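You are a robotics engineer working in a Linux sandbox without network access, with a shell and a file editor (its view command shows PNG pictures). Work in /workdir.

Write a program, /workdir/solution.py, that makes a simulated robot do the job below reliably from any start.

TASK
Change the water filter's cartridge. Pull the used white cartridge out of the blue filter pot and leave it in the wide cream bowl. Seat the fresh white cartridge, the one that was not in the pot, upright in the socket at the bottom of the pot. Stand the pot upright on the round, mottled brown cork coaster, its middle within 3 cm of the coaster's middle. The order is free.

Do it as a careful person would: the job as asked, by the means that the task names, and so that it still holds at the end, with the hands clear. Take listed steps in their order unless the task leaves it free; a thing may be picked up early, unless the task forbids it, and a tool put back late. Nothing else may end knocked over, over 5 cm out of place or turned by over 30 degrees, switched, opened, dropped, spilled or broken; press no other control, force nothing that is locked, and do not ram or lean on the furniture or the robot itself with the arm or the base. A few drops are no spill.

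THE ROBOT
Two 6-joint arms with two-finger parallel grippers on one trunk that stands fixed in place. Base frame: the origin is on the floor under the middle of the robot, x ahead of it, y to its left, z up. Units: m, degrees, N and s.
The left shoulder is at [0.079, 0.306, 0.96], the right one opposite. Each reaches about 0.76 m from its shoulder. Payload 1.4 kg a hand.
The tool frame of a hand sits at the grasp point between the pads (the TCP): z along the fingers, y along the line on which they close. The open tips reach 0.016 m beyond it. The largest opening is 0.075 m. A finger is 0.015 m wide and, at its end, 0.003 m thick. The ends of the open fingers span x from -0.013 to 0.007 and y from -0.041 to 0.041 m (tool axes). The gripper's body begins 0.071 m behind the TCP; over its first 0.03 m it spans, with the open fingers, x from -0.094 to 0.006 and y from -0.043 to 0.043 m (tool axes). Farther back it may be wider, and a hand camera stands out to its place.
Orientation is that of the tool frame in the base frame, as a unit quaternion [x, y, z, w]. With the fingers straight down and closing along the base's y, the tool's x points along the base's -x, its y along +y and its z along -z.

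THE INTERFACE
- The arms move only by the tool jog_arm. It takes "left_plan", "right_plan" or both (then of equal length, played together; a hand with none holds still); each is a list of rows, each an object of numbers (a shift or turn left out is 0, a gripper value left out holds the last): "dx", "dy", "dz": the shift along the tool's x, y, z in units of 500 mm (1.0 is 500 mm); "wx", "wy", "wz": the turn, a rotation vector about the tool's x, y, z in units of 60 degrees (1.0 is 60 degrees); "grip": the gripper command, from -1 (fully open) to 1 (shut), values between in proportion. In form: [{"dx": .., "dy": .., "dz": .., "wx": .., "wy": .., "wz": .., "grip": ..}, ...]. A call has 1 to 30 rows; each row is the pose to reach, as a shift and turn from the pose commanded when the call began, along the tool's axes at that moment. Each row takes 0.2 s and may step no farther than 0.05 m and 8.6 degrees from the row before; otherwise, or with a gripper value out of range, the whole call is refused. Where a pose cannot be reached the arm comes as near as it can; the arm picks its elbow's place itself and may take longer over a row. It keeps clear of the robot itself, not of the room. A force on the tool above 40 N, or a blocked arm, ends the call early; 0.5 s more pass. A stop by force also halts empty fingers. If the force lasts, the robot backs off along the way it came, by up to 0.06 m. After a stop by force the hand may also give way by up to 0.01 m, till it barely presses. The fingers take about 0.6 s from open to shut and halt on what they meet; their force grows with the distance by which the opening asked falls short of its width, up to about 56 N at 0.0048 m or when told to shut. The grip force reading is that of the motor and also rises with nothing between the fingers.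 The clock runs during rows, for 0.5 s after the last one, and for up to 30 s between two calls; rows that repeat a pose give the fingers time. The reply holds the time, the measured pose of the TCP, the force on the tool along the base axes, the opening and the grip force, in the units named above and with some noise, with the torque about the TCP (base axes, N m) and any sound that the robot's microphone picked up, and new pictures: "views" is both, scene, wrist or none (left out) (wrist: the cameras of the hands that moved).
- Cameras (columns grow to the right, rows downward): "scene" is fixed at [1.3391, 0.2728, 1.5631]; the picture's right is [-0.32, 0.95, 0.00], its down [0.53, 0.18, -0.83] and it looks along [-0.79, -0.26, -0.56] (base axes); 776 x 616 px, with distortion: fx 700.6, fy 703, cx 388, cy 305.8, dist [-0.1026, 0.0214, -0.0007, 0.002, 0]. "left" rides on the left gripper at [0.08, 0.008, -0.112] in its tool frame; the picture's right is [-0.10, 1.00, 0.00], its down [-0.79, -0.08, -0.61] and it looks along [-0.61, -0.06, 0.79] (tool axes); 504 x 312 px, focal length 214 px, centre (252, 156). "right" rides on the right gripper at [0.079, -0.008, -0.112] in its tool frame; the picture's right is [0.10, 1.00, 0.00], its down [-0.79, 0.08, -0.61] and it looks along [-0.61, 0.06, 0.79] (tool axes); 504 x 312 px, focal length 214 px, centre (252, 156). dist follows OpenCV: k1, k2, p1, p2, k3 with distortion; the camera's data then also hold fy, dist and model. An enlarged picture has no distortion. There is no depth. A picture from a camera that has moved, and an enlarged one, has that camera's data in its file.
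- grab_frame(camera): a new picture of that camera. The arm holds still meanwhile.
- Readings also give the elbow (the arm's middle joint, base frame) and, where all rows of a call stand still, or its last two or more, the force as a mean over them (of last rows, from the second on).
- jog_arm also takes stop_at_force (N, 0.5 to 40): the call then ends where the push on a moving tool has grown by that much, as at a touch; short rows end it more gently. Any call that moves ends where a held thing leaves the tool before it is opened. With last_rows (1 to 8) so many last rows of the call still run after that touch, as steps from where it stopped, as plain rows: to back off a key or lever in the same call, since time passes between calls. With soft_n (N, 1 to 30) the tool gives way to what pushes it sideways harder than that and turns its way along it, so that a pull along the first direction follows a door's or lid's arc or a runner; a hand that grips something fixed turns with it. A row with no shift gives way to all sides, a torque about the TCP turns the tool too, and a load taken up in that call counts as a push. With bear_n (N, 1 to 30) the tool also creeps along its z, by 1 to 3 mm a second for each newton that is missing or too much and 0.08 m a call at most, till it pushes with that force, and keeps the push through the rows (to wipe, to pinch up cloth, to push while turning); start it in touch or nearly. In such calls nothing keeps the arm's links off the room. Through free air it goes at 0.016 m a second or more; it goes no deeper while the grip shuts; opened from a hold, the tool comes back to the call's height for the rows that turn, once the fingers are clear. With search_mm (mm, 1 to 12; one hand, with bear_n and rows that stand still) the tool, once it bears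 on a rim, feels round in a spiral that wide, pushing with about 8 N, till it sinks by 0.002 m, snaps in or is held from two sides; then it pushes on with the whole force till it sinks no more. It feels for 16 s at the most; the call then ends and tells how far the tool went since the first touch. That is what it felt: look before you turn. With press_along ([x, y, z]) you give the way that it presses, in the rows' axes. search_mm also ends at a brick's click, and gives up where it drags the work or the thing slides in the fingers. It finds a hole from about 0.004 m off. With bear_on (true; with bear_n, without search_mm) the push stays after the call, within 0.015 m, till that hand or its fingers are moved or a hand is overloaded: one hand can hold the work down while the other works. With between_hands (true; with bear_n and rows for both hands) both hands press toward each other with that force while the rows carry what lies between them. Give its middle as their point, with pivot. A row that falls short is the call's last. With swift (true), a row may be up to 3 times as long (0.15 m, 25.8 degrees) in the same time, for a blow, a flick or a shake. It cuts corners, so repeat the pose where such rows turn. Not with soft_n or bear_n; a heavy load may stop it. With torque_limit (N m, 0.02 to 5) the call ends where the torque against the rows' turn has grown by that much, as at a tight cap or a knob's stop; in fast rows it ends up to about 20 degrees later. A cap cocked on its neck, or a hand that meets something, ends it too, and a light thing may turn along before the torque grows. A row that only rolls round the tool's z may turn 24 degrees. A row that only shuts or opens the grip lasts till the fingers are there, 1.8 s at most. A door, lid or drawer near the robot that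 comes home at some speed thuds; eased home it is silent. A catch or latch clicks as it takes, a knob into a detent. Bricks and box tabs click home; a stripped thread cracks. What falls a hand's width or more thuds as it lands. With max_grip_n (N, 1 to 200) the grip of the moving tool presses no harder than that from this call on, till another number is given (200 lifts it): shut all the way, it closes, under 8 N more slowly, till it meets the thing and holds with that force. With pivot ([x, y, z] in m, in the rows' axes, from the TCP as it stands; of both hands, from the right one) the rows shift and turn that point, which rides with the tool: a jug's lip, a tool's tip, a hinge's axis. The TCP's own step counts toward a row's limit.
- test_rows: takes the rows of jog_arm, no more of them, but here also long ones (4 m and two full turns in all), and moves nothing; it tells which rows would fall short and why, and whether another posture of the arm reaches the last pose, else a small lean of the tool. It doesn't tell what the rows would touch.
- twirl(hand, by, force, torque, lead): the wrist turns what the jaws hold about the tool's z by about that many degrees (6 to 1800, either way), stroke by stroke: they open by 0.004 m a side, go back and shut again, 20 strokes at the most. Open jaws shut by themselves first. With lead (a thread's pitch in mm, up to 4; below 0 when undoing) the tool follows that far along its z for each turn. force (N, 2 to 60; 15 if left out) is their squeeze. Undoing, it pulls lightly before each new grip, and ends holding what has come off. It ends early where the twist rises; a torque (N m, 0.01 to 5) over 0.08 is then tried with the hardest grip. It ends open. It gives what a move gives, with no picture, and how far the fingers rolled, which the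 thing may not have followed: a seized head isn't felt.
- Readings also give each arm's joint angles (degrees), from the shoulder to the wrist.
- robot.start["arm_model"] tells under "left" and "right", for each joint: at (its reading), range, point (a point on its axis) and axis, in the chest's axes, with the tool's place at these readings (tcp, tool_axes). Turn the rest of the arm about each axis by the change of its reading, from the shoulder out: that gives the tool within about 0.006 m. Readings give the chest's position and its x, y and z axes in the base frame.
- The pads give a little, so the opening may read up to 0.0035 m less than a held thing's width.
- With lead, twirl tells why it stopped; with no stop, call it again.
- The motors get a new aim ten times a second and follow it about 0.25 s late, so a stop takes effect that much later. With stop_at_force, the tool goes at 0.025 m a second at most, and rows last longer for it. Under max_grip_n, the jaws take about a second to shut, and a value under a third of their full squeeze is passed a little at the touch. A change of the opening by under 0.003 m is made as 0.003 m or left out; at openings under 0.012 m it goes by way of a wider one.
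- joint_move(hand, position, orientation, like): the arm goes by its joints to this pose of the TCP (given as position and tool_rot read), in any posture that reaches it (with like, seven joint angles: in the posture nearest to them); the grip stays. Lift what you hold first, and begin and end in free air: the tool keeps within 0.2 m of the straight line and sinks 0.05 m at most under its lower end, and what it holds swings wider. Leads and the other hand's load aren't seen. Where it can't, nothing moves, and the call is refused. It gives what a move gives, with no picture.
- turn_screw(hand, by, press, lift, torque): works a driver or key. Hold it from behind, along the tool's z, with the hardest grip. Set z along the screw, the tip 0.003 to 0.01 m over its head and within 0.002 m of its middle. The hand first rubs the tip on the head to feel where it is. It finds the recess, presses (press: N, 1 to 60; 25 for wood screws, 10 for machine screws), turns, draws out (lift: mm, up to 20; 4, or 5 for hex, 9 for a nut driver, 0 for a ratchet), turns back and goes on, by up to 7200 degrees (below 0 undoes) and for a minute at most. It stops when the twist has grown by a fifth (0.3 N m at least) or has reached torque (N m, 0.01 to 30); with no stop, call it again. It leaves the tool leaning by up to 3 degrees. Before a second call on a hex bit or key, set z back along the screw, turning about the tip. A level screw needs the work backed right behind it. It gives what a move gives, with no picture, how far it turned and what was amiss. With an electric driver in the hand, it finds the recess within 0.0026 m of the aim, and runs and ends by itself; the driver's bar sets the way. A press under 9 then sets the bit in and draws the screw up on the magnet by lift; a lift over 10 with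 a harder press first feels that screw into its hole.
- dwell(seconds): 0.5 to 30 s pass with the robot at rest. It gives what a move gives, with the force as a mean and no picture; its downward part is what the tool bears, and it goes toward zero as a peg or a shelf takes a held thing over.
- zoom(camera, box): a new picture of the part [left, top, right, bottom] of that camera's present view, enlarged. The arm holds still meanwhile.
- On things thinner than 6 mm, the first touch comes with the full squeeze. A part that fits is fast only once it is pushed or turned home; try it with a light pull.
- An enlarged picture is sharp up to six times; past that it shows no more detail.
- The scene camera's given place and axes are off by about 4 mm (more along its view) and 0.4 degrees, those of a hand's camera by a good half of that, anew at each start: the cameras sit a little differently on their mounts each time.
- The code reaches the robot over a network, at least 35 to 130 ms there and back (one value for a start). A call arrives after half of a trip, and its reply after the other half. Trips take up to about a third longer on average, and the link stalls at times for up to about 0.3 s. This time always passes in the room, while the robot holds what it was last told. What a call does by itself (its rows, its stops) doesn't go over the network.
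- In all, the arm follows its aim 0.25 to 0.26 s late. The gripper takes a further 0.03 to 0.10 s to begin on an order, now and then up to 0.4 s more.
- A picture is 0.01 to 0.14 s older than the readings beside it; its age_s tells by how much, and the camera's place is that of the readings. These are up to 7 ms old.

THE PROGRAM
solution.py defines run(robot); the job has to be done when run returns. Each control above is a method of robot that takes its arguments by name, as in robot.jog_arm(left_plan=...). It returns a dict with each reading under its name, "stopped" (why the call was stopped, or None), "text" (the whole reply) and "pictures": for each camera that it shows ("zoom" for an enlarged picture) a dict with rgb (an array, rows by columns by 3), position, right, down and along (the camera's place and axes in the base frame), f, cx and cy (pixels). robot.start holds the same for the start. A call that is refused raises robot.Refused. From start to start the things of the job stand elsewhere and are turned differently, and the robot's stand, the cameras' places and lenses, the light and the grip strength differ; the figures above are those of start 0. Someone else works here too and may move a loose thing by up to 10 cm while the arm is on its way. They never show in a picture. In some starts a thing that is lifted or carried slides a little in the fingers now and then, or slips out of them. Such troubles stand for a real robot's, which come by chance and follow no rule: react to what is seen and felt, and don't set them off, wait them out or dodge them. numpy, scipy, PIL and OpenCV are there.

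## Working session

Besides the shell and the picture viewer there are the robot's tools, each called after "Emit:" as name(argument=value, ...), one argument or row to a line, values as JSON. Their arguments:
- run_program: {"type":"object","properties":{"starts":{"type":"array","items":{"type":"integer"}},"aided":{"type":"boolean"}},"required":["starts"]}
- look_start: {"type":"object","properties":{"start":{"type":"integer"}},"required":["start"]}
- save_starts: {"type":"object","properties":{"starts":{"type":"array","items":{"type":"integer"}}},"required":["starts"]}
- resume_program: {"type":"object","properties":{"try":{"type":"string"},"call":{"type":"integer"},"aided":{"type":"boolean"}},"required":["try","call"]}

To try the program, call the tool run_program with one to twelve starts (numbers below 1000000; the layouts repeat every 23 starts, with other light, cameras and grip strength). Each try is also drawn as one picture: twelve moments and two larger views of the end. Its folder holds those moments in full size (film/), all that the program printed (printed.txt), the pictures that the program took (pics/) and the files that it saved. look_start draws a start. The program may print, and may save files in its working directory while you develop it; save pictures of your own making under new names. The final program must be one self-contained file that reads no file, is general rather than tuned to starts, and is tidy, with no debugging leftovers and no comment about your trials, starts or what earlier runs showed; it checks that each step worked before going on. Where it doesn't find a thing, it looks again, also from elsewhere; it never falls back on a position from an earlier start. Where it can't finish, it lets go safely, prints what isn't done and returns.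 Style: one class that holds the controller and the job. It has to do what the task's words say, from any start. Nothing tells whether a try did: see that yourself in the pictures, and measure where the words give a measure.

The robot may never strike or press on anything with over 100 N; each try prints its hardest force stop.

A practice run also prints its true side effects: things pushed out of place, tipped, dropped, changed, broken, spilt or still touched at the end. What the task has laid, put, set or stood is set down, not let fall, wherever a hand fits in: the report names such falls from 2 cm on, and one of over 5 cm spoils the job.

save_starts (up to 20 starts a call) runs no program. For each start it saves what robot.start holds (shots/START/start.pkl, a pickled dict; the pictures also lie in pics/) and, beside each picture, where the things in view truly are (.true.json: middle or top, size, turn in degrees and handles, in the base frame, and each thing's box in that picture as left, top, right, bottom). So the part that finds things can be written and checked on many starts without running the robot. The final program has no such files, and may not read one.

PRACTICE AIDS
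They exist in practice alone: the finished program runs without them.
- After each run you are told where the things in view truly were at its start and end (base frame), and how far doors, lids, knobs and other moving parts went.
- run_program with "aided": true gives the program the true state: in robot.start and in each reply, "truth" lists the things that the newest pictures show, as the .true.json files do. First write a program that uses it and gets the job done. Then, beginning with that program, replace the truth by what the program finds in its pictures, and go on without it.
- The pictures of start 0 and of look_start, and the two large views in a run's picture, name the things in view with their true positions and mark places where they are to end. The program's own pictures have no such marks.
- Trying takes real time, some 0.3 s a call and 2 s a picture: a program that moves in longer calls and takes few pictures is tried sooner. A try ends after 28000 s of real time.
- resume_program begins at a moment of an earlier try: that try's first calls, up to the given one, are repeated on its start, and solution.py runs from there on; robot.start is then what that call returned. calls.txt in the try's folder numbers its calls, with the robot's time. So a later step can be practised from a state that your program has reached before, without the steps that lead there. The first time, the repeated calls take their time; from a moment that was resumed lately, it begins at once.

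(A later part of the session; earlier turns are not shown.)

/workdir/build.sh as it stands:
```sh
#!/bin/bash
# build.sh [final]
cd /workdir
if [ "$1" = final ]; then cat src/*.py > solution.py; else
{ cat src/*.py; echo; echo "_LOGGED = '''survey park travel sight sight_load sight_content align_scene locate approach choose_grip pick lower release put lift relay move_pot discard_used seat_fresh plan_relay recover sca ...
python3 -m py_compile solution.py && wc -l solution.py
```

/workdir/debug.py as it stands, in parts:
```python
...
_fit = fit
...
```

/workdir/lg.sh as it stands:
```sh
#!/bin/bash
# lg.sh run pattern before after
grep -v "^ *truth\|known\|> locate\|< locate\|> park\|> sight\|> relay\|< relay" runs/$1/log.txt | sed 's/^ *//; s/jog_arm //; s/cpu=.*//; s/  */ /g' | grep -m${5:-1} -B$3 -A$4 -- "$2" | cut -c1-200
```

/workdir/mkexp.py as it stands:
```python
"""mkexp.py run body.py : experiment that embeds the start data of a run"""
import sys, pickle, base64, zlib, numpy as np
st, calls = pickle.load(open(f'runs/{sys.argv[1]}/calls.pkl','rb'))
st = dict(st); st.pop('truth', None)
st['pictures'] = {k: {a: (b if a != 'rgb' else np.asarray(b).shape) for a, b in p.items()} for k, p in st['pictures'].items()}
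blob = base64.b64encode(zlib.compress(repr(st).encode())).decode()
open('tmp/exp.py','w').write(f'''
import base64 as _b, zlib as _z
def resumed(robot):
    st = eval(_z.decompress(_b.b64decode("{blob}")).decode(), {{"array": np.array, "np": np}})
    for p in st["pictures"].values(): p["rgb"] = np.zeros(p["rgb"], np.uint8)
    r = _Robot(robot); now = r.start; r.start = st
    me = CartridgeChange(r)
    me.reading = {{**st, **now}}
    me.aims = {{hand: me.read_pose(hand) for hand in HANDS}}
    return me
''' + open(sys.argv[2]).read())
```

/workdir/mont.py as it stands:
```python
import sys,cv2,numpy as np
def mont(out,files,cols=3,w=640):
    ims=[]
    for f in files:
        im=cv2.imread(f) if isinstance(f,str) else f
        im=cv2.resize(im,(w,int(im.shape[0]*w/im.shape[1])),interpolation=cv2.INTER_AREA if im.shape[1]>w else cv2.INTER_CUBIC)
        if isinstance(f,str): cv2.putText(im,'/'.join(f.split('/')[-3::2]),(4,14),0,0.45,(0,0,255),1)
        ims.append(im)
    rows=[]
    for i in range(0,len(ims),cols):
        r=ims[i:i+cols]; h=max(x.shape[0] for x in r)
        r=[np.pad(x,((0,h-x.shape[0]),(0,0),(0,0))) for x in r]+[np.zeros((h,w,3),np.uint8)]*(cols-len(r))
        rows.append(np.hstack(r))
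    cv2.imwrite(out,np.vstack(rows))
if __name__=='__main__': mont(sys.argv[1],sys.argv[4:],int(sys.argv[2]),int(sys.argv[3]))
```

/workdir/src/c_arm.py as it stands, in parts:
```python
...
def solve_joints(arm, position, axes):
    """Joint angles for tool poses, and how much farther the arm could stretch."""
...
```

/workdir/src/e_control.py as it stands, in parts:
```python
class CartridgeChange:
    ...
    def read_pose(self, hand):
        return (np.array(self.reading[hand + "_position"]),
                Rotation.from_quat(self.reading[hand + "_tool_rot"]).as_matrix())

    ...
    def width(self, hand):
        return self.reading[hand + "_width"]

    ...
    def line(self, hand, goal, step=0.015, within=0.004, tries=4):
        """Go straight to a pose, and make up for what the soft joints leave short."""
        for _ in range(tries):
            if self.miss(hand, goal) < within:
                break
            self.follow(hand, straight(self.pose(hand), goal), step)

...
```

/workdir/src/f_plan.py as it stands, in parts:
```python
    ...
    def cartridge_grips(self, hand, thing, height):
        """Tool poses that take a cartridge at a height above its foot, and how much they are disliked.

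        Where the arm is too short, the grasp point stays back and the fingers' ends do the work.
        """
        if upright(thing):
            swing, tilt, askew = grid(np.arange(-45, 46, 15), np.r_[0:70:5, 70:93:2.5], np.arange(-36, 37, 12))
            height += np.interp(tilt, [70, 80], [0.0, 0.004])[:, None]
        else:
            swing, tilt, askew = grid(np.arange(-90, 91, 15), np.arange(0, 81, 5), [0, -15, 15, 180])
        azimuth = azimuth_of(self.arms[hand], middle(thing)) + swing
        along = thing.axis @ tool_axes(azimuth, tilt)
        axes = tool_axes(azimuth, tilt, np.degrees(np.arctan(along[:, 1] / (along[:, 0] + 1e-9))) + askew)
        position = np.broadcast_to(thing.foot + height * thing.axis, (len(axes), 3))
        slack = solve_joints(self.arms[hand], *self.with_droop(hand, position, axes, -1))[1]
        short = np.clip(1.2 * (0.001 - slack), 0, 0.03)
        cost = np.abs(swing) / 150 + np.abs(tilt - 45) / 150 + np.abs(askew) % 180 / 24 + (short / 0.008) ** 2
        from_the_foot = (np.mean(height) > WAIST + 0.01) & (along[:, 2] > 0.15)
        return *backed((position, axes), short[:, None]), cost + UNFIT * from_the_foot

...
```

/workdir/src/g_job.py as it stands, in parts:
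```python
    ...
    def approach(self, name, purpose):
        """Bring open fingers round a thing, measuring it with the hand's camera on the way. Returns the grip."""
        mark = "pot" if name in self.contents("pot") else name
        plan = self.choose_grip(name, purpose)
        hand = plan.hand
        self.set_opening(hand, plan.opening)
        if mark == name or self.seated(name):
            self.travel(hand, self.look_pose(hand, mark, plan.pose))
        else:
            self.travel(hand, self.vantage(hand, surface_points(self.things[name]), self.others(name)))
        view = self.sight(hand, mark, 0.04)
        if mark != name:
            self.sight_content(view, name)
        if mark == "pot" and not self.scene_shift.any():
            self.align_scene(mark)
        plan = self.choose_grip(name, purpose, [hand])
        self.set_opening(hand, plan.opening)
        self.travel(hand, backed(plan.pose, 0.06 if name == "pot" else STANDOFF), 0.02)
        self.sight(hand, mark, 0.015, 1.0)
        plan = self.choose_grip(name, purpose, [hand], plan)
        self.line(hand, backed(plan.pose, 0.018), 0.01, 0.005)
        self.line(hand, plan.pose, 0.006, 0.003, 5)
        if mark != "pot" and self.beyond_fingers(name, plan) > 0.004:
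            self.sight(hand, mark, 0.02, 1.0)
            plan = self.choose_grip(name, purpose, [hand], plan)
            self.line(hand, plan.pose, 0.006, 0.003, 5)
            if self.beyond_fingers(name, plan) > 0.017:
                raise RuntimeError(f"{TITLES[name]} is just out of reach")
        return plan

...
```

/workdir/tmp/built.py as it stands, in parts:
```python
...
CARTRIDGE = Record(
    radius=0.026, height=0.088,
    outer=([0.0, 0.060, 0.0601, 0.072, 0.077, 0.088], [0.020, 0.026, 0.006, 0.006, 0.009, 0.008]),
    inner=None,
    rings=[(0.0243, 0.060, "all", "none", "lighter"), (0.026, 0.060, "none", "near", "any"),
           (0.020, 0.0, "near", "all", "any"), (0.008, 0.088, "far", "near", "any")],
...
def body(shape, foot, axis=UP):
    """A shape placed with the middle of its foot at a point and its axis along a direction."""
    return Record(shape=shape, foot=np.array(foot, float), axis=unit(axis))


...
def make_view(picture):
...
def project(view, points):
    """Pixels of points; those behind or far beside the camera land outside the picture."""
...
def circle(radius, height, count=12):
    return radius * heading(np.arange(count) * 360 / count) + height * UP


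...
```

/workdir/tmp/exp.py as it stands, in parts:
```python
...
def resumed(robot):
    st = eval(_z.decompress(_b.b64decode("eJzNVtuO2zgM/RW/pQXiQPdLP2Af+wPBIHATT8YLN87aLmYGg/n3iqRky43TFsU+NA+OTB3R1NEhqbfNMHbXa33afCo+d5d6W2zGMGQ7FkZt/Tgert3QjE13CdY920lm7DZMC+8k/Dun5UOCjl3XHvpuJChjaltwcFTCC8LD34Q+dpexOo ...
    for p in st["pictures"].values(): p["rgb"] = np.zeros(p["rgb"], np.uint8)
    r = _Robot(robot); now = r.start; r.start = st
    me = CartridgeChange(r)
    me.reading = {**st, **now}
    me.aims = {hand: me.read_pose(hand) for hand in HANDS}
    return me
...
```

```bash
cd /workdir && ./lg.sh 017_start15 "> approach" 0 70
```

```text
> approach fresh <lambda>
> choose_grip fresh <lambda>
< choose_grip {cost=3.0308, hand=right, pose=([ 0.8055 -0.1409 1.0001] z=[ 0.9742 0.2081 -0.0872]), height=0.0820, opening=0.0400} 
> travel right ([ 0.6882 -0.1659 1.0901] z=[ 0.8863 0.1893 -0.4226])
#6 right n=19 t=120.3 p=[0.6859, -0.1697, 1.0976] F=[-5.4, -1.1, -3.4] w=0.04 g=0.1 
fit[6] used d=[ -5.9974 -1.4599 -31.6865] lean=5.3 sup=0.96 n=97
< sight view drop=-15.0 twist=[-0.5459 -4.2482 0. ] thing=<[ 0.8199 -0.1401 0.914 ] [0. 0. 1.]> 
> choose_grip fresh <lambda> ['right']
< choose_grip {cost=6.8288, hand=right, pose=([ 0.8098 -0.1452 1. ] z=[0.8919 0.4523 0. ]), height=0.0820, opening=0.0400} 
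> travel right ([ 0.7741 -0.1633 1. ] z=[0.8919 0.4523 0. ]) 0.0200
#8 right n=11 t=123.2 p=[0.7706, -0.1613, 0.9878] F=[-10.6, 0.2, 1.1] w=0.04 g=0.0 
fit[7] used d=[ 3.5185 -4.8048 -1.9476] lean=0.6 sup=0.94 n=119
< sight view drop=-17.5 twist=[-0.5866 -3.6929 0. ] thing=<[ 0.8225 -0.1451 0.914 ] [0. 0. 1.]> 
> choose_grip fresh <lambda> ['right'] {cost=6.8288, hand=right, pose=([ 0.8098 -0.1452 1. ] z=[0.8919 0.4523 0. ]), height=0.0820, opening=0.0400}
< choose_grip {cost=7.0023, hand=right, pose=([ 0.812 -0.1504 1. ] z=[0.895 0.446 0. ]), height=0.0820, opening=0.0400} 
#10 right n=7 t=125.3 p=[0.797, -0.1574, 0.9861] F=[-15.1, -2.8, 0.8] w=0.04 g=0.1 
#11 right n=16 t=129.1 p=[0.8131, -0.1524, 0.9818] F=[8.3, 1.0, 1.3] w=0.04 g=0.1 
fit[8] used d=[7.4028 2.31 1.6771] lean=0.4 sup=0.83 n=132
< sight view drop=-15.9 twist=[-0.7645 -3.3028 0. ] thing=<[ 0.8294 -0.1432 0.914 ] [0. 0. 1.]> 
> choose_grip fresh <lambda> ['right'] {cost=7.0023, hand=right, pose=([ 0.812 -0.1504 1. ] z=[0.895 0.446 0. ]), height=0.0820, opening=0.0400}
< choose_grip {cost=10.8065, hand=right, pose=([ 0.8117 -0.152 1. ] z=[0.8947 0.4466 0. ]), height=0.0820, opening=0.0400} 
! approach: RuntimeError('the fresh cartridge is just out of reach')
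! pick: RuntimeError('the fresh cartridge is just out of reach')
! relay: RuntimeError('the fresh cartridge is just out of reach')
! seat_fresh: RuntimeError('the fresh cartridge is just out of reach')
> recover
#13 right n=3 t=130.3 p=[0.8139, -0.1527, 0.9821] F=[10.5, 1.8, 0.9] w=0.045 g=0.1 
#14 right n=11 t=133.2 p=[0.7628, -0.1591, 1.0163] F=[-3.6, 0.8, 2.1] w=0.045 g=0.1 
> travel right ([ 0.3046 -0.4142 1.13 ] z=[ 0.5826 -0.2717 -0.766 ])
#15 right n=21 t=138.0 p=[0.3059, -0.4151, 1.1099] F=[0.7, 0.4, -1.5] w=0.045 g=0.1 
> survey
fit[9] pot d=[-0.0527 -0.0071 0.046 ] lean=0.7 sup=0.93 n=222
fit[10] bowl d=[ 0.0278 -0.0123 -0.8786] lean=0.3 sup=0.88 n=95
fit[11] coaster d=[-2.8401 -4.8538 -0.0026] lean=0.1 sup=0.84 n=25
fit[12] used d=[-13.4725 4.5897 -0.0057] lean=0.3 sup=0.12 n=197
fit[13] used d=[ 0.2443 0.6657 -0.2883] lean=0.6 sup=0.95 n=197
fit[14] used d=[-0.0127 0.1009 -0.2389] lean=1.1 sup=0.92 n=181
< survey [] 
> seat_fresh
> plan_relay fresh plan_socket 14.8204
< plan_relay <[ 0.49 -0.06 0.914] [0. 0. 1.]> 
> pick fresh <lambda>
> approach fresh <lambda>
> choose_grip fresh <lambda>
< choose_grip {cost=3.6250, hand=right, pose=([ 0.8032 -0.1441 1.0005] z=[ 0.8879 0.4517 -0.0872]), height=0.0820, opening=0.0400} 
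#23 right n=3 t=142.6 p=[0.3056, -0.4155, 1.1102] F=[-0.2, 1.3, -3.1] w=0.04 g=0.1 
> travel right ([ 0.695 -0.1959 1.0905] z=[ 0.8069 0.4129 -0.4225])
#24 right n=19 t=147.1 p=[0.6938, -0.1985, 1.0881] F=[0.7, -0.4, 1.9] w=0.04 g=0.1 
#25 right n=2 t=148.0 p=[0.6952, -0.1962, 1.0665] F=[-5.8, -1.0, -2.2] w=0.04 g=0.0 
#26 right n=2 t=149.0 p=[0.6947, -0.1958, 1.0689] F=[-3.1, 0.2, -0.8] w=0.04 g=0.0 
fit[15] used d=[7.6318 1.9863 0.3364] lean=1.1 sup=0.90 n=147
< sight view drop=-13.4 twist=[-1.0181 -4.3607 0. ] thing=<[ 0.8191 -0.1398 0.914 ] [0. 0. 1.]> 
> choose_grip fresh <lambda> ['right']
< choose_grip {cost=6.7165, hand=right, pose=([ 0.8093 -0.1447 1. ] z=[0.8916 0.4528 0. ]), height=0.0820, opening=0.0400} 
> travel right ([ 0.7737 -0.1628 1. ] z=[0.8916 0.4528 0. ]) 0.0200
#28 right n=9 t=151.5 p=[0.7707, -0.1642, 0.9929] F=[-3.6, -1.1, 0.7] w=0.04 g=0.1 
fit[16] used d=[ 4.5284 -3.3987 -3.3636] lean=0.8 sup=0.96 n=118
< sight view drop=-17.2 twist=[-0.6005 -3.7373 0. ] thing=<[ 0.8225 -0.1427 0.914 ] [0. 0. 1.]> 
> choose_grip fresh <lambda> ['right'] {cost=6.7165, hand=right, pose=([ 0.8093 -0.1447 1. ] z=[0.8916 0.4528 0. ]), height=0.0820, opening=0.0400}
< choose_grip {cost=7.2167, hand=right, pose=([ 0.8114 -0.1483 1. ] z=[0.8937 0.4487 0. ]), height=0.0820, opening=0.0400} 
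#30 right n=7 t=153.6 p=[0.7967, -0.1567, 0.9831] F=[-8.4, -1.8, -0.3] w=0.04 g=0.1 
#31 right n=16 t=157.3 p=[0.8137, -0.1474, 0.9821] F=[8.0, 0.7, 1.3] w=0.04 g=0.1 
fit[17] used d=[9.4471 0.8399 1.5096] lean=0.0 sup=0.85 n=128
< sight view drop=-15.7 twist=[-0.6128 -3.6931 0. ] thing=<[ 0.8319 -0.1419 0.914 ] [0. 0. 1.]> 
> choose_grip fresh <lambda> ['right'] {cost=7.2167, hand=right, pose=([ 0.8114 -0.1483 1. ] z=[0.8937 0.4487 0. ]), height=0.0820, opening=0.0400}
< choose_grip {cost=13.3697, hand=right, pose=([ 0.8107 -0.1525 1. ] z=[0.8943 0.4475 0. ]), height=0.0820, opening=0.0400} 
#33 right n=8 t=159.6 p=[0.809, -0.1486, 0.9815] F=[-5.0, -0.4, -0.5] w=0.04 g=0.1 
#34 right n=7 t=161.5 p=[0.8091, -0.1514, 0.9831] F=[-4.9, -0.6, 0.1] w=0.04 g=0.1 
! approach: RuntimeError('the fresh cartridge is just out of reach')
! pick: RuntimeError('the fresh cartridge is just out of reach')
! relay: RuntimeError('the fresh cartridge is just out of reach')
```

```bash
cd /workdir && python3 mont.py tmp/m.png 2 700 runs/017_start15/fit_007.jpg runs/017_start15/fit_008.jpg runs/017_start15/fit_016.jpg runs/017_start15/fit_017.jpg; ls runs/017_start15 runs/017_start15/film | head -60; grep -n "" runs/017_start15/calls.txt | sed -n 85,102p | cut -c1-200
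```

```text
runs/017_start15:
calls.txt
film
film.png
fit_001.jpg
fit_001.pkl
fit_002.jpg
fit_002.pkl
fit_003.jpg
fit_003.pkl
fit_004.jpg
fit_004.pkl
fit_005.jpg
fit_005.pkl
fit_006.jpg
fit_006.pkl
fit_007.jpg
fit_007.pkl
fit_008.jpg
fit_008.pkl
fit_009.jpg
fit_009.pkl
fit_010.jpg
fit_010.pkl
fit_011.jpg
fit_011.pkl
fit_012.jpg
fit_012.pkl
fit_013.jpg
fit_013.pkl
fit_014.jpg
fit_014.pkl
fit_015.jpg
fit_015.pkl
fit_016.jpg
fit_016.pkl
fit_017.jpg
fit_017.pkl
fit_018.jpg
fit_018.pkl
fit_019.jpg
fit_019.pkl
fit_020.jpg
fit_020.pkl
fit_021.jpg
fit_021.pkl
fit_022.jpg
fit_022.pkl
fit_023.jpg
fit_023.pkl
fit_024.jpg
fit_024.pkl
fit_025.jpg
fit_025.pkl
fit_026.jpg
fit_026.pkl
fit_027.jpg
fit_027.pkl
fit_028.jpg
fit_028.pkl
85:85 109.1 s jog_arm
86:86 113.5 s jog_arm
87:87 113.6 s zoom
88:88 113.8 s zoom
89:89 114.0 s zoom
90:90 114.1 s zoom
91:91 114.3 s zoom
92:92 120.3 s jog_arm
93:93 120.3 s zoom
94:94 123.2 s jog_arm
95:95 123.3 s zoom
96:96 125.3 s jog_arm
97:97 129.1 s jog_arm
98:98 129.1 s zoom
99:99 130.3 s jog_arm
100:100 133.2 s jog_arm
101:101 138.0 s jog_arm
102:102 138.0 s zoom
```

View /workdir/tmp/m.png

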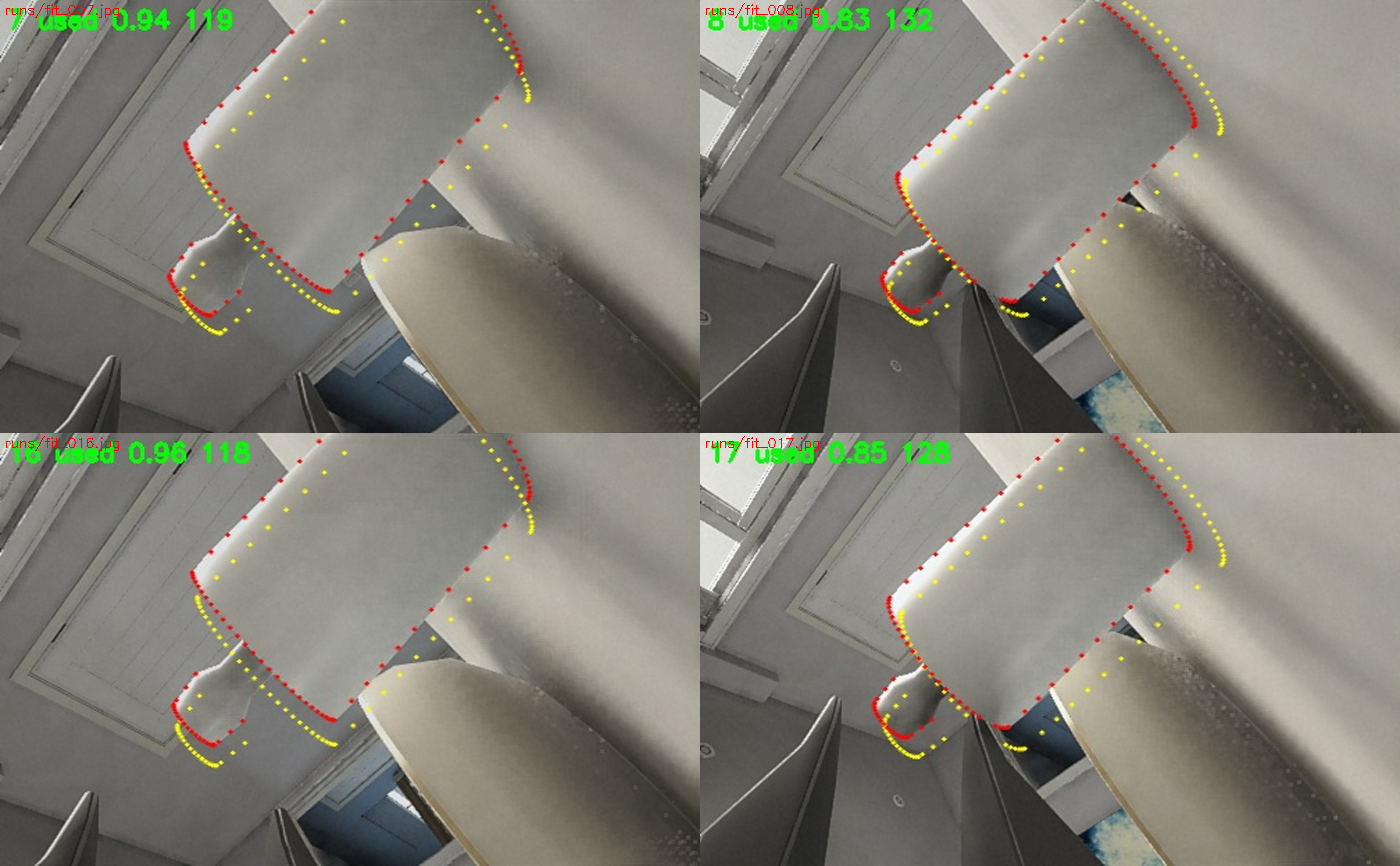

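```bash
cd /workdir && cat > tmp/e3.py <<'E'
def run(robot):
    me = resumed(robot)
    r = me.robot
    print({k: v for k, v in me.reading.items() if k.startswith("right")})
    arm = me.arms["right"]
    print("limits", np.degrees(arm.limits).round(1).tolist(), "joints", np.degrees(solve_joints(arm, *me.read_pose("right"))[0]).round(1))
    print(arm.base, arm.offset, arm.upper, arm.fore, arm.link, arm.hinge)
    def shot(tag):
        px = project(me.scene, np.array([0.80, -0.145, 0.985]))
        p = r.zoom(camera="scene", box=[int(px[0] - 64), int(px[1] - 51), int(px[0] + 64), int(px[1] + 51)])["pictures"]["zoom"]
        v = make_view(p)
        seen = _fit(v, body(CARTRIDGE, [0.81, -0.141, 0.914]), [], 0.02, (0.02, 0.02, 0.001), 0.5)
        print(tag, seen.foot, seen.support, me.width("right"), me.read_pose("right")[0])
        im = np.ascontiguousarray(v.rgb[:, :, ::-1].astype(np.uint8))
        pos, ax = me.read_pose("right")
        for s in (-1, 1):
            for x in (-0.013, 0.007):
                u = project(v, pos + ax @ [x, s * me.width("right") / 2, 0.016] + seen.foot - [0.809, -0.141, 0.914])
                cv2.circle(im, tuple(int(c) for c in u), 3, (0, 0, 255), -1)
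        cv2.imwrite(f"s_{tag}.png", im)
        p = r.grab_frame(camera="right")["pictures"]["right"]
        cv2.imwrite(f"w_{tag}.png", np.asarray(p["rgb"])[:, :, ::-1])
    shot("a")
    me.reading = r.jog_arm(right_plan=[{"grip": 1 - 2 * w / 0.075} for w in (0.035, 0.03, 0.026, 0.022, 0.022)])
    shot("b")
    me.reading = r.jog_arm(right_plan=[{"grip": 1.0}] * 3)
    shot("c")
E
python3 mkexp.py 013_start15 tmp/e3.py && ./build.sh tmp/exp.py
```

```text
1754 solution.py
```

Emit:
resume_program(
  try="017_start15",
  call=97,
  aided=true,
)

```text
start 15: the program ran to its end; ended at 133 s after 8 calls; force stops 0; side effects: cartridge is still touched; picture: runs/018_start15/film.png
truly, at the start (base frame, m): filter cartridge middle [0.531, -0.1, 0.978], turned -90.0 degrees; stoneware fruit bowl middle [0.807, 0.139, 0.948], turned -12.0 degrees; filter cartridge middle [0.808, -0.14, 0.958], turned 119.0 degrees; water filter pot middle [0.531, -0.1, 0.976], turned -90.0 degrees; cork coaster middle [0.502, 0.089, 0.917], turned -86.0 degrees
truly, at the end (base frame, m): filter cartridge middle [0.748, 0.147, 0.964], turned -45.0 degrees; stoneware fruit bowl middle [0.807, 0.139, 0.948], turned -12.0 degrees; filter cartridge middle [0.81, -0.141, 0.959], turned 120.0 degrees; water filter pot middle [0.494, 0.101, 0.982], turned -59.0 degrees; cork coaster middle [0.502, 0.089, 0.917], turned -86.0 degrees; island top drawer middle [0.883, -0.064, 0.783], slid to 0.0 (shut 0.0, open 0.44)
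truly, parts that move: island top drawer slides from 0 (shut) to 440 (open) mm: 0 at the start, 0 to 0 on the way, 0 at the end
{'right_position': [0.8129, -0.1524, 0.9818], 'right_tool_rot': [-0.369, 0.622, -0.048, 0.689], 'right_contact_force': [8.9, -0.1, 0.9], 'right_torque': [-0.17, 0.26, 0.07], 'right_width': 0.04, 'right_grip_force': 0.0, 'right_joint angles': [9.2, 76.3, 0.0, 25.9, -9.4, 72.5, -35.5], 'right_elbow': [0.3329, -0.256, 1.0229], 'right_mean force': [8.75, 1.2, 1.2], "right joints allow a turn about the tool's z of": [10.0, -80.0]}
limits [[-148.0, 173.0], [-28.0, 178.0], [-11.8, 161.2], [-74.3, 101.7], [-88.0, 88.0], [-118.0, 118.0]] joints [  9.2  13.7  12.2   4.2  17.5 -35.5]
[ 0.0599 -0.3001  0.9601] 0.020000249998437525 0.2640351113015086 0.2522710843517346 0.0740076360842667 [-0.044   0.     -0.1662]
a [ 0.808  -0.1419  0.914 ] 0.592964824120603 0.04 [ 0.8129 -0.1524  0.9818]
b [ 0.8084 -0.1419  0.9139] 0.5477386934673367 0.022 [ 0.814  -0.1525  0.9821]
c [ 0.8093 -0.1415  0.9142] 0.533678756476684 0.0 [ 0.8137 -0.1527  0.9823]
```

```bash
cd /workdir && python3 mont.py tmp/m.png 3 600 runs/018_start15/s_{a,b,c}.png runs/018_start15/w_{a,b,c}.png
```

```text
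(no output)
```

View /workdir/tmp/m.png

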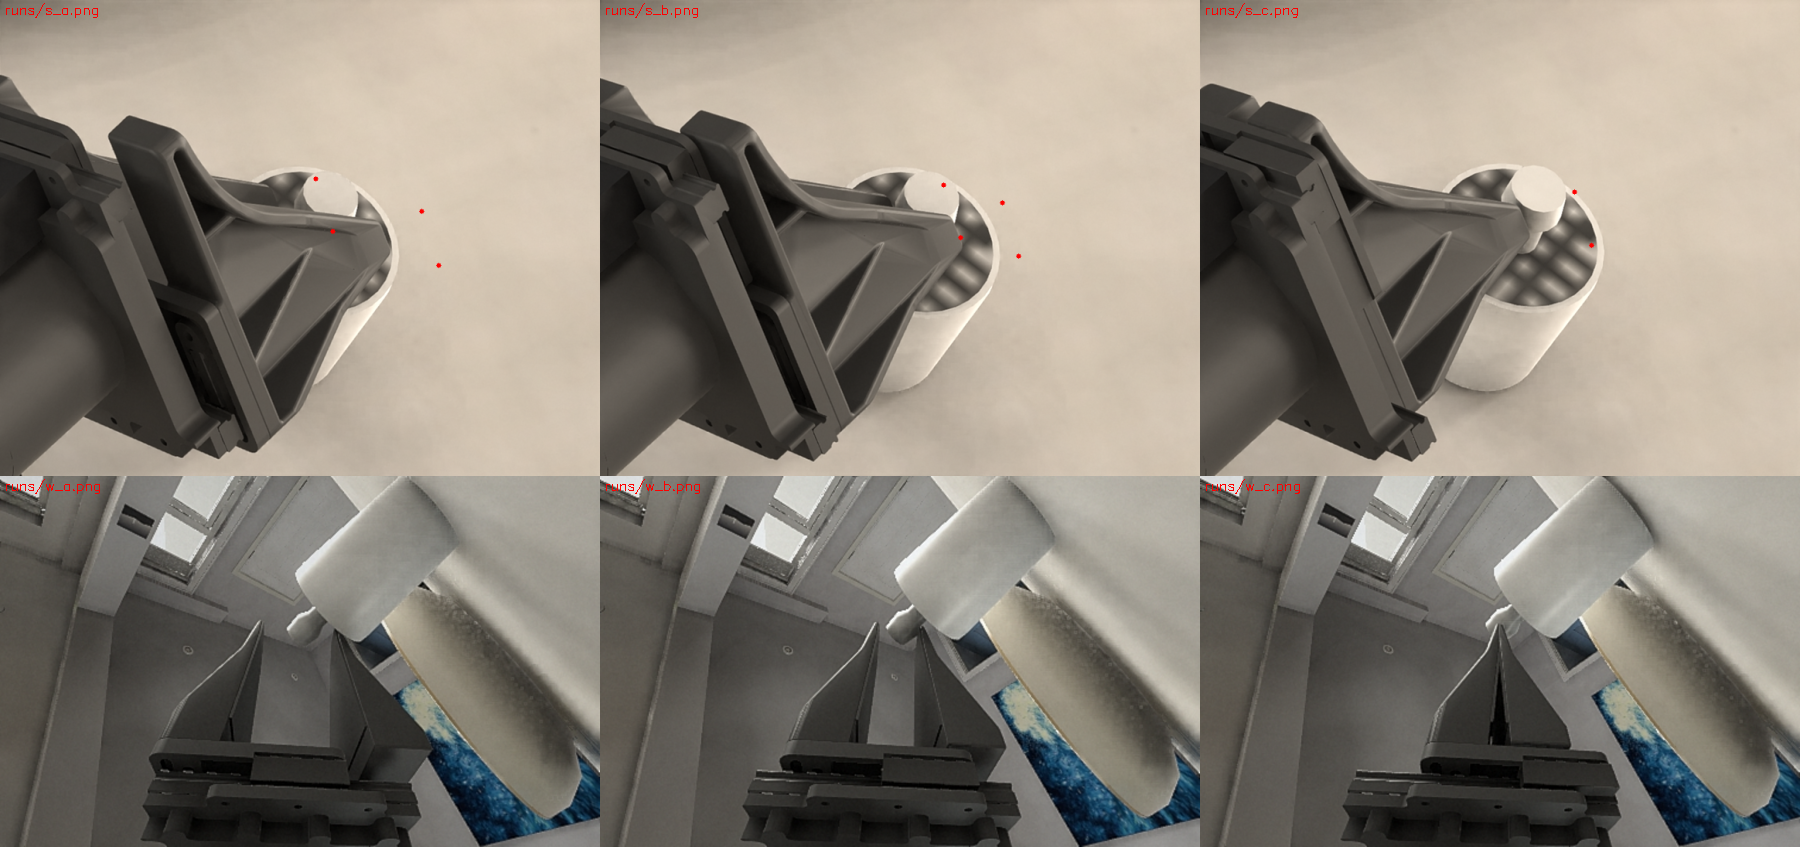

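```bash
cd /workdir && cat t9.py; ls runs; python3 t9.py $(ls runs | grep -E "^01[0-3]") 2>&1 | cut -c1-160 | head -150
```

```text
import re, sys, glob, numpy as np
np.set_printoptions(precision=1, suppress=True, linewidth=200)
def arr(s): return np.array([float(x) for x in s.split()])
for run in sys.argv[1:]:
    truth={}; last=None; pend=None; hand=None; n=0
    L=open(f'runs/{run}/log.txt').read().split('\n')
    print(run)
    for i,l in enumerate(L):
        m=re.search(r"truth (.*?) \[([-\d., ]+)\]",l)
        if m: truth[m[1]]=arr(m[2].replace(',',' '))
        m=re.search(r"> sight (\w+) (\w+)",l)
        if m: hand,name=m[1],m[2]
        m=re.search(r"jog_arm (\w+) .*? p=\[(.*?)\]",l)
        if m: last=arr(m[2].replace(',',' '))
        m=re.search(r"< sight view drop=([-\d.]+) twist=\[(.*?)\] thing=<\[(.*?)\]",l)
        if m:
            for l2 in L[i+1:i+6]:
                m2=re.search(r"truth (.*?) \[([-\d., ]+)\]",l2)
                if m2: truth[m2[1]]=arr(m2[2].replace(',',' '))
                else: break
            p=arr(m[3]); t=min(truth.values(),key=lambda t:np.hypot(*(t-p)[:2]))
            base=np.array([0.06,0.3 if hand=='left' else -0.3]); d=p[:2]-base; r=np.linalg.norm(d); u=d/r
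            e=(p-t)[:2]*1000
            n+=1
            if n<14: print(f"  {hand:5s} {name:5s} r={r:.3f} hand r={np.linalg.norm(last[:2]-base):.3f} z={last[2]:.3f} radial={e@u:5.1f} lat={e@[-u[1],u[0]]:5.1f} drop={m[1]:>6s} twist={arr(m[2])[:2]}")
003_start3
004_start15
004_start4
005_start19
006_start19
006_start7
007_start0
007_start13
007_start16
007_start17
007_start2
007_start23
007_start5
007_start9
010_start1
011_start1
011_start2
011_start7
012_start0
012_start1
012_start10
012_start13
012_start15
012_start19
012_start22
012_start3
012_start4
012_start5
012_start7
012_start8
013_start0
013_start1
013_start11
013_start12
013_start13
013_start14
013_start15
013_start18
013_start19
013_start4
013_start6
013_start8
014_start15
015_start15
016_start15
017_start15
018_start15
Traceback (most recent call last):
  File "/workdir/t9.py", line 6, in <module>
    L=open(f'runs/{run}/log.txt').read().split('\n')
      ~~~~^^^^^^^^^^^^^^^^^^^^^^^
FileNotFoundError: [Errno 2] No such file or directory: 'runs/010_start1/log.txt'
```

```bash
cd /workdir && python3 t9.py $(ls runs | grep -E "^01[23]") 2>&1 | grep -E "^0|r=0.[67]" | awk '/^0/{print;n=0;next} {n++; if(n<=5) print}' | cut -c1-130 | head -120
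```

```text
012_start0
  right fresh r=0.676 hand r=0.546 z=1.108 radial=  4.7 lat=  0.0 drop=  -1.3 twist=[ 0.5 -1.4]
  right fresh r=0.729 hand r=0.535 z=1.125 radial=  5.5 lat= -0.2 drop=  -0.1 twist=[ 0.6 -1.5]
  right fresh r=0.725 hand r=0.689 z=1.000 radial=  1.7 lat=  2.6 drop=  -1.6 twist=[-0.1 -1.3]
012_start1
012_start10
  right fresh r=0.674 hand r=0.519 z=1.113 radial=  5.3 lat=  2.7 drop=   5.4 twist=[-0.3 -0. ]
  right fresh r=0.671 hand r=0.637 z=1.024 radial=  2.0 lat=  0.6 drop=   6.4 twist=[-0.4  0.1]
012_start13
  left  pot   r=0.631 hand r=0.503 z=1.125 radial=  3.9 lat= -0.9 drop=   0.3 twist=[-0.3  0.5]
  left  pot   r=0.632 hand r=0.579 z=1.069 radial=  4.9 lat=  1.0 drop=   1.6 twist=[-0.2  0.1]
012_start15
  right fresh r=0.775 hand r=0.613 z=1.097 radial= 10.2 lat= -0.1 drop= -14.0 twist=[-1.1 -4.5]
012_start19
  right fresh r=0.647 hand r=0.584 z=1.104 radial= -1.6 lat=  2.4 drop=  12.8 twist=[-0.4  2.8]
  right fresh r=0.644 hand r=0.614 z=1.037 radial= -4.7 lat=  0.1 drop=  14.2 twist=[-0.4  2.8]
012_start22
  left  fresh r=0.684 hand r=0.562 z=1.126 radial=  6.0 lat=-15.9 drop=  20.2 twist=[0.5 3.9]
012_start3
  left  pot   r=0.605 hand r=0.499 z=1.124 radial=  6.5 lat= -7.6 drop=  11.9 twist=[-0.  3.]
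  left  pot   r=0.605 hand r=0.553 z=1.080 radial=  6.1 lat= -6.4 drop=  13.3 twist=[0.1 2.9]
  right fresh r=0.662 hand r=0.529 z=1.111 radial=  5.7 lat= -0.6 drop=   7.9 twist=[-0.1  1.5]
  right fresh r=0.744 hand r=0.554 z=1.137 radial=  6.1 lat= -2.1 drop=   8.1 twist=[-0.4  1.5]
  right fresh r=0.737 hand r=0.694 z=1.019 radial= -0.6 lat=  2.2 drop=  12.3 twist=[-0.1  1.6]
012_start4
  right pot   r=0.637 hand r=0.541 z=1.146 radial= -1.6 lat= -2.5 drop=   0.6 twist=[-3.4  0.2]
  right pot   r=0.637 hand r=0.571 z=1.070 radial= -2.0 lat= -3.7 drop=   3.6 twist=[-3.5 -1.3]
012_start5
  right fresh r=0.704 hand r=0.544 z=1.115 radial=  4.1 lat= -4.4 drop=   7.9 twist=[-4.5  0.6]
  right fresh r=0.701 hand r=0.665 z=1.024 radial=  0.9 lat= -0.4 drop=   9.9 twist=[-5.2  0.6]
012_start7
  right fresh r=0.613 hand r=0.576 z=1.075 radial=  7.7 lat= -1.6 drop=   2.4 twist=[ 1. -0.]
  right fresh r=0.612 hand r=0.583 z=1.022 radial=  6.2 lat= -2.0 drop=   4.6 twist=[ 1.1 -0.7]
012_start8
013_start0
  right fresh r=0.675 hand r=0.546 z=1.089 radial=  4.0 lat=  0.4 drop=  -0.3 twist=[ 0.7 -1.5]
  right fresh r=0.672 hand r=0.637 z=1.017 radial=  1.0 lat=  2.4 drop=  -0.9 twist=[ 0.6 -1.3]
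013_start1
  right fresh r=0.616 hand r=0.552 z=1.075 radial=  7.4 lat= -6.8 drop=  -4.1 twist=[-3.  -2.4]
  right fresh r=0.616 hand r=0.583 z=1.012 radial=  7.4 lat= -6.1 drop=  -2.4 twist=[-3.1 -2.6]
013_start11
  right fresh r=0.617 hand r=0.551 z=1.087 radial=  4.5 lat=  0.5 drop=  -3.9 twist=[-1.9 -1.1]
  right fresh r=0.615 hand r=0.586 z=1.017 radial=  1.9 lat=  0.1 drop=  -2.3 twist=[-1.9 -1.6]
013_start12
013_start13
  left  pot   r=0.631 hand r=0.504 z=1.125 radial=  3.6 lat= -0.8 drop=  -0.2 twist=[-0.4  0.6]
  left  pot   r=0.634 hand r=0.578 z=1.063 radial=  6.3 lat=  0.8 drop=   1.9 twist=[-0.3  0.2]
  right fresh r=0.618 hand r=0.556 z=1.096 radial=  5.1 lat=  2.9 drop=   8.4 twist=[-0.5  1.6]
  right fresh r=0.617 hand r=0.588 z=1.029 radial=  3.7 lat=  1.6 drop=  10.1 twist=[-0.5  1.1]
013_start14
  right fresh r=0.627 hand r=0.566 z=1.096 radial=  1.4 lat=  2.9 drop=   5.7 twist=[3.  0.9]
  right fresh r=0.625 hand r=0.594 z=1.022 radial= -0.9 lat=  1.5 drop=   8.4 twist=[3.2 0.7]
013_start15
  right fresh r=0.773 hand r=0.590 z=1.092 radial=  7.8 lat= -1.2 drop= -10.5 twist=[-0.7 -4.6]
  right fresh r=0.778 hand r=0.722 z=0.992 radial= 12.8 lat= -4.2 drop= -17.3 twist=[-0.6 -3.8]
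  right fresh r=0.783 hand r=0.766 z=0.982 radial= 18.1 lat= -6.6 drop= -27.3 twist=[-0.5 -4.9]
  right fresh r=0.773 hand r=0.586 z=1.088 radial=  8.2 lat=  1.1 drop= -10.4 twist=[-0.5 -4.7]
  right fresh r=0.778 hand r=0.722 z=0.993 radial= 12.9 lat= -4.3 drop= -17.2 twist=[-0.5 -3.8]
013_start18
  left  fresh r=0.663 hand r=0.535 z=1.118 radial=  6.5 lat= -6.8 drop=  11.8 twist=[-1.5  2.6]
  left  fresh r=0.658 hand r=0.627 z=1.034 radial=  2.0 lat= -5.5 drop=  14.6 twist=[-1.8  2.4]
  left  fresh r=0.664 hand r=0.536 z=1.118 radial=  5.9 lat= -7.0 drop=  12.2 twist=[-1.6  2.6]
  right fresh r=0.692 hand r=0.565 z=1.116 radial=  1.6 lat=  5.5 drop=  11.6 twist=[-1.   1.7]
  right fresh r=0.686 hand r=0.654 z=1.019 radial= -4.5 lat=  5.0 drop=  13.8 twist=[-0.9  2.5]
013_start19
  right fresh r=0.647 hand r=0.584 z=1.103 radial= -2.0 lat=  2.2 drop=  12.9 twist=[-0.5  2.8]
  right fresh r=0.645 hand r=0.614 z=1.029 radial= -4.3 lat=  1.0 drop=  13.8 twist=[-0.4  2.8]
013_start4
  right pot   r=0.637 hand r=0.542 z=1.146 radial= -1.6 lat= -2.1 drop=   0.6 twist=[-3.4  0.1]
  right pot   r=0.636 hand r=0.570 z=1.070 radial= -3.2 lat= -4.0 drop=   3.7 twist=[-3.5 -1.3]
  left  fresh r=0.760 hand r=0.572 z=1.149 radial=  7.5 lat= -6.0 drop=  16.7 twist=[0.3 3.5]
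  right fresh r=0.717 hand r=0.533 z=1.134 radial=  2.3 lat= -4.0 drop=   2.7 twist=[-3.  -0.9]
  right fresh r=0.712 hand r=0.674 z=1.012 radial= -3.0 lat= -1.2 drop=   1.9 twist=[-3.4 -0.2]
013_start6
  right fresh r=0.671 hand r=0.542 z=1.114 radial=  1.1 lat=  3.1 drop=   4.0 twist=[-1.5 -0.3]
  right fresh r=0.668 hand r=0.633 z=1.023 radial= -1.6 lat=  4.0 drop=   4.5 twist=[-1.7 -0. ]
  right pot   r=0.615 hand r=0.520 z=1.126 radial= -4.9 lat=  0.3 drop=   6.2 twist=[-2.5  1.4]
013_start8
  right fresh r=0.716 hand r=0.565 z=1.115 radial=  0.0 lat=  5.5 drop=   8.0 twist=[2.6 0.2]
  right fresh r=0.710 hand r=0.674 z=1.016 radial= -5.7 lat=  1.0 drop=   7.3 twist=[2.5 0.7]
```

```bash
cd /workdir && python3 - <<'E'
import re
p='src/f_plan.py'; s=open(p).read()
s=s.replace('''np.arange(-36, 37, 12))
            height +=''','''np.arange(-36, 37, 12))
            swing = swing - askew / 4      # keeps the grasp point in line with the arm as the hand rolls
            height +=''')
open(p,'w').write(s)
p='src/g_job.py'; s=open(p).read()
s=s.replace('''            self.line(hand, plan.pose, 0.006, 0.003, 5)
            if self.beyond''','''            self.line(hand, plan.pose, 0.006, 0.0015)
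            if self.beyond''')
open(p,'w').write(s)
E
./lg.sh 013_start12 "slipped" 40 60
```

```text
fit[5] pot d=[-0.0606 -0.0266 -0.2785] lean=0.3 sup=0.80 n=220
fit[6] bowl d=[ 0.0036 -0.0327 -0.2603] lean=0.8 sup=0.98 n=95
fit[7] coaster d=[-0.0002 0.0021 -0.3895] lean=0.6 sup=0.96 n=96
fit[8] used d=[ 0.0061 0.0088 -0.5269] lean=0.4 sup=0.98 n=189
< survey [] 
> move_pot
> pick pot plan_coaster
> approach pot plan_coaster
> choose_grip pot plan_coaster
< choose_grip {cost=0.0000, hand=left, pose=([0.4714 0.063 1.025 ] z=[ 0.6069 -0.3628 -0.7071]), height=None, opening=0.0400} 
#16 left n=3 t=14.9 p=[0.3045, 0.4139, 1.1341] F=[0.9, 0.0, 2.4] w=0.0399 g=0.2 
> travel left ([0.4714 0.063 1.075 ] z=[ 0.4922 -0.2945 -0.8192])
#17 left n=17 t=19.0 p=[0.4717, 0.0651, 1.0818] F=[-8.2, 5.6, -7.3] w=0.0399 g=0.0 
fit[9] pot d=[-11.8604 -5.5002 -1.6341] lean=2.6 sup=0.69 n=157
< sight view drop=0.6 twist=[ 1.9366 -0.7588 0. ] thing=<[0.4329 0.0032 0.914 ] [0. 0. 1.]> 
> align_scene pot
fit[10] pot d=[ 4.7588 3.3524 -0.2244] lean=0.2 sup=0.76 n=189
> choose_grip pot plan_coaster ['left']
< choose_grip {cost=0.0000, hand=left, pose=([0.4674 0.0595 1.025 ] z=[ 0.6028 -0.3696 -0.7071]), height=None, opening=0.0400} 
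> travel left ([0.4312 0.0816 1.0674] z=[ 0.6028 -0.3696 -0.7071]) 0.0200
#20 left n=6 t=21.1 p=[0.4324, 0.0813, 1.0645] F=[3.7, -1.7, 2.6] w=0.0399 g=0.0 
fit[11] pot d=[ 1.1003 1.4098 -0.3458] lean=0.3 sup=0.83 n=174
< sight view drop=0.7 twist=[ 1.6237 -0.8703 0. ] thing=<[0.4339 0.0037 0.914 ] [0. 0. 1.]> 
> choose_grip pot plan_coaster ['left'] {cost=0.0000, hand=left, pose=([0.4674 0.0595 1.025 ] z=[ 0.6028 -0.3696 -0.7071]), height=None, opening=0.0400}
< choose_grip {cost=0.0061, hand=left, pose=([0.4682 0.0601 1.025 ] z=[ 0.6036 -0.3683 -0.7071]), height=None, opening=0.0400} 
#22 left n=7 t=23.2 p=[0.4539, 0.0684, 1.0451] F=[-1.5, 0.8, -0.1] w=0.0399 g=0.1 
#23 left n=2 t=24.2 p=[0.4585, 0.0659, 1.0403] F=[0.0, -0.7, 2.1] w=0.0399 g=0.0 
#24 left n=7 t=26.1 p=[0.4663, 0.0601, 1.0214] F=[-4.1, 2.7, -2.3] w=0.0399 g=0.1 
#25 left n=2 t=27.1 p=[0.4681, 0.0597, 1.0232] F=[-7.0, 3.6, -3.8] w=0.0399 g=0.0 
< approach {cost=0.0061, hand=left, pose=([0.4682 0.0601 1.025 ] z=[ 0.6036 -0.3683 -0.7071]), height=None, opening=0.0400} 
#26 left n=3 t=28.5 p=[0.4698, 0.0584, 1.0265] F=[-3.7, 2.0, -0.1] w=0.0073 g=52.9 
> lift left
#27 left n=7 t=30.5 p=[0.464, 0.0643, 1.0359] F=[-2.4, 1.2, -5.2] w=0.0063 g=52.5 
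#28 left n=6 t=32.2 p=[0.4673, 0.062, 1.0402] F=[-1.1, 0.5, -6.3] w=0.0063 g=52.7 
#29 left n=3 t=33.4 p=[0.4717, 0.0587, 1.0506] F=[2.2, -0.8, -3.9] w=0.0063 g=52.9 
< sight_load None load=<[ 0.0766 -0.0653 0.0771] [-0.7043 -0.0026 -0.7099]> knob=[ 18.8326 -65.5311 18.8535] world=<[0.4382 0.0023 0.9414] [-0.0011 0.0005 1. ]> 
< pick left load=<[ 0.0766 -0.0653 0.0771] [-0.7043 -0.0026 -0.7099]> knob=[ 18.8326 -65.5311 18.8535] world=<[0.4382 0.0023 0.9414] [-0.0011 0.0005 1. ]> 
> put left plan_coaster coaster
> travel left ([0.4205 0.2706 1.0565] z=[ 0.6795 -0.1853 -0.7099]) 0.0200
#30 left n=14 t=35.8 p=[0.4526, 0.1612, 1.0831] F=[0.0, -1.3, -0.1] w=0.0 g=40.7 stopped in row 7 (left hand): the held thing left the tool; the commanded pose is now the measured one
! travel: RuntimeError('the pot slipped out of the fingers')
! put: RuntimeError('the pot slipped out of the fingers')
! move_pot: RuntimeError('the pot slipped out of the fingers')
> recover
> travel left ([0.3048 0.414 1.13 ] z=[ 0.5826 0.2717 -0.766 ])
#31 left n=13 t=39.0 p=[0.3048, 0.4142, 1.1301] F=[-0.4, -2.1, -3.1] w=0.0 g=40.7 
> survey
fit[12] pot d=[ 5.6063 6.4364 -0.2064] lean=0.2 sup=0.76 n=222
fit[13] bowl d=[ 0.027 0.0733 -0.1314] lean=0.8 sup=0.98 n=95
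fit[14] coaster d=[ 0.0455 -0.04 -0.3745] lean=0.6 sup=0.96 n=96
fit[15] used d=[ 0.01 0.0452 -0.5149] lean=0.4 sup=0.97 n=189
< survey [] 
> move_pot
> pick pot plan_coaster
> approach pot plan_coaster
> choose_grip pot plan_coaster
< choose_grip {cost=0.0583, hand=left, pose=([0.4642 0.1607 1.025 ] z=[ 0.6008 -0.2285 -0.766 ]), height=None, opening=0.0400} 
#36 left n=3 t=42.1 p=[0.3048, 0.4145, 1.1302] F=[0.0, -1.8, -2.3] w=0.0399 g=0.1 
> travel left ([0.4361 0.1712 1.095 ] z=[ 0.6008 -0.2285 -0.766 ])
#37 left n=13 t=45.4 p=[0.4354, 0.1742, 1.0965] F=[-2.2, 2.8, -2.0] w=0.0399 g=0.1 
fit[16] pot d=[-1.4529 -3.0821 -0.3452] lean=0.2 sup=0.79 n=177
< sight view drop=0.1 twist=[ 1.7494 -0.6821 0. ] thing=<[0.4388 0.0965 0.914 ] [0. 0. 1.]> 
> choose_grip pot plan_coaster ['left']
< choose_grip {cost=0.0022, hand=left, pose=([0.4008 0.0426 1.025 ] z=[ 0.5775 -0.408 -0.7071]), height=None, opening=0.0400} 
> travel left ([0.3661 0.0671 1.0674] z=[ 0.5775 -0.408 -0.7071]) 0.0200
#39 left n=10 t=48.2 p=[0.3667, 0.0678, 1.0667] F=[3.3, -1.0, 2.2] w=0.0399 g=0.0 
fit[17] pot d=[2.3697 1.5247 0.2466] lean=0.2 sup=0.76 n=168
< sight view drop=0.6 twist=[ 1.9172 -0.6626 0. ] thing=<[0.4414 0.0984 0.914 ] [0. 0. 1.]> 
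> choose_grip pot plan_coaster ['left'] {cost=0.0022, hand=left, pose=([0.4008 0.0426 1.025 ] z=[ 0.5775 -0.408 -0.7071]), height=None, opening=0.0400}
< choose_grip {cost=0.0193, hand=left, pose=([0.4037 0.0442 1.025 ] z=[ 0.5803 -0.4041 -0.7071]), height=None, opening=0.0400} 
#41 left n=8 t=50.5 p=[0.3905, 0.0516, 1.043] F=[-0.5, 0.9, 0.7] w=0.0399 g=0.1 
#42 left n=2 t=51.5 p=[0.3938, 0.05, 1.04] F=[-0.4, -1.3, 1.9] w=0.0399 g=0.0 
#43 left n=7 t=53.4 p=[0.4034, 0.0451, 1.0218] F=[-3.4, 2.0, -2.4] w=0.0399 g=0.1 
#44 left n=2 t=54.4 p=[0.4041, 0.0443, 1.024] F=[-2.9, 1.9, -2.8] w=0.0399 g=0.0 
< approach {cost=0.0193, hand=left, pose=([0.4037 0.0442 1.025 ] z=[ 0.5803 -0.4041 -0.7071]), height=None, opening=0.0400} 
#45 left n=3 t=56.0 p=[0.4048, 0.0445, 1.0245] F=[-2.1, 0.2, 0.0] w=0.0082 g=53.2 
> lift left
#46 left n=7 t=57.9 p=[0.3949, 0.0492, 1.0324] F=[-4.9, 2.7, -6.7] w=0.008 g=52.9 
#47 left n=6 t=59.7 p=[0.4021, 0.0441, 1.0432] F=[-1.0, 1.3, -6.5] w=0.008 g=53.3 
#48 left n=3 t=60.8 p=[0.4061, 0.0436, 1.0493] F=[1.4, -1.4, -4.2] w=0.008 g=53.3 
< sight_load None load=<[0.0775 0.0655 0.0775] [-0.7065 0.0022 -0.7078]> knob=[19.5874 65.6683 19.4204] world=<[0.4426 0.0977 0.939 ] [ 0.0084 -0.0007 1. ]> 
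< pick left load=<[0.0775 0.0655 0.0775] [-0.7065 0.0022 -0.7078]> knob=[19.5874 65.6683 19.4204] world=<[0.4426 0.0977 0.939 ] [ 0.0084 -0.0007 1. ]> 
> put left plan_coaster coaster
> travel left ([0.3864 0.1437 1.0574] z=[ 0.6825 -0.1826 -0.7078]) 0.0200
#49 left n=9 t=63.2 p=[0.3898, 0.1398, 1.0696] F=[1.1, -0.8, -4.7] w=0.008 g=53.6 
#50 left n=2 t=64.2 p=[0.3857, 0.1427, 1.0596] F=[1.1, -0.9, -3.9] w=0.008 g=53.0 
> has_moved coaster
fit[18] coaster d=[-0.4698 0.009 -0.0757] lean=0.4 sup=0.89 n=47
< has_moved False 
< sight_load None load=<[0.0775 0.0655 0.0775] [-0.7065 0.0022 -0.7078]> knob=[19.5874 65.6683 19.4204] world=<[0.4036 0.205 0.949 ] [-0.0073 0.011 0.9999]> 
> lower left ([0.3864 0.1437 1.0294] z=[ 0.6825 -0.1826 -0.7078])
#52 left n=3 t=65.5 p=[0.3846, 0.1446, 1.0463] F=[1.3, -0.7, -1.5] w=0.008 g=52.7 
#53 left n=3 t=66.7 p=[0.3856, 0.1443, 1.0412] F=[2.6, -1.3, -2.5] w=0.008 g=52.4 
#54 left n=3 t=67.9 p=[0.3868, 0.1436, 1.0352] F=[1.4, -0.7, -2.2] w=0.008 g=53.0 
#55 left n=3 t=69.0 p=[0.388, 0.1434, 1.0346] F=[2.7, -0.9, 0.7] w=0.008 g=52.6 
#56 left n=3 t=70.2 p=[0.3876, 0.1438, 1.0347] F=[2.3, -1.1, 1.8] w=0.008 g=53.2 
#57 left n=3 t=71.4 p=[0.3877, 0.1442, 1.0345] F=[-1.0, 0.7, 2.7] w=0.008 g=53.2 
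#58 left n=3 t=72.5 p=[0.3884, 0.1444, 1.0339] F=[-3.5, 1.8, -0.1] w=0.008 g=53.0 
#59 left n=3 t=73.8 p=[0.3883, 0.1438, 1.0337] F=[-0.7, -0.2, 4.6] w=0.008 g=53.3 
< lower 0.0037 
> release left 0.9200
```

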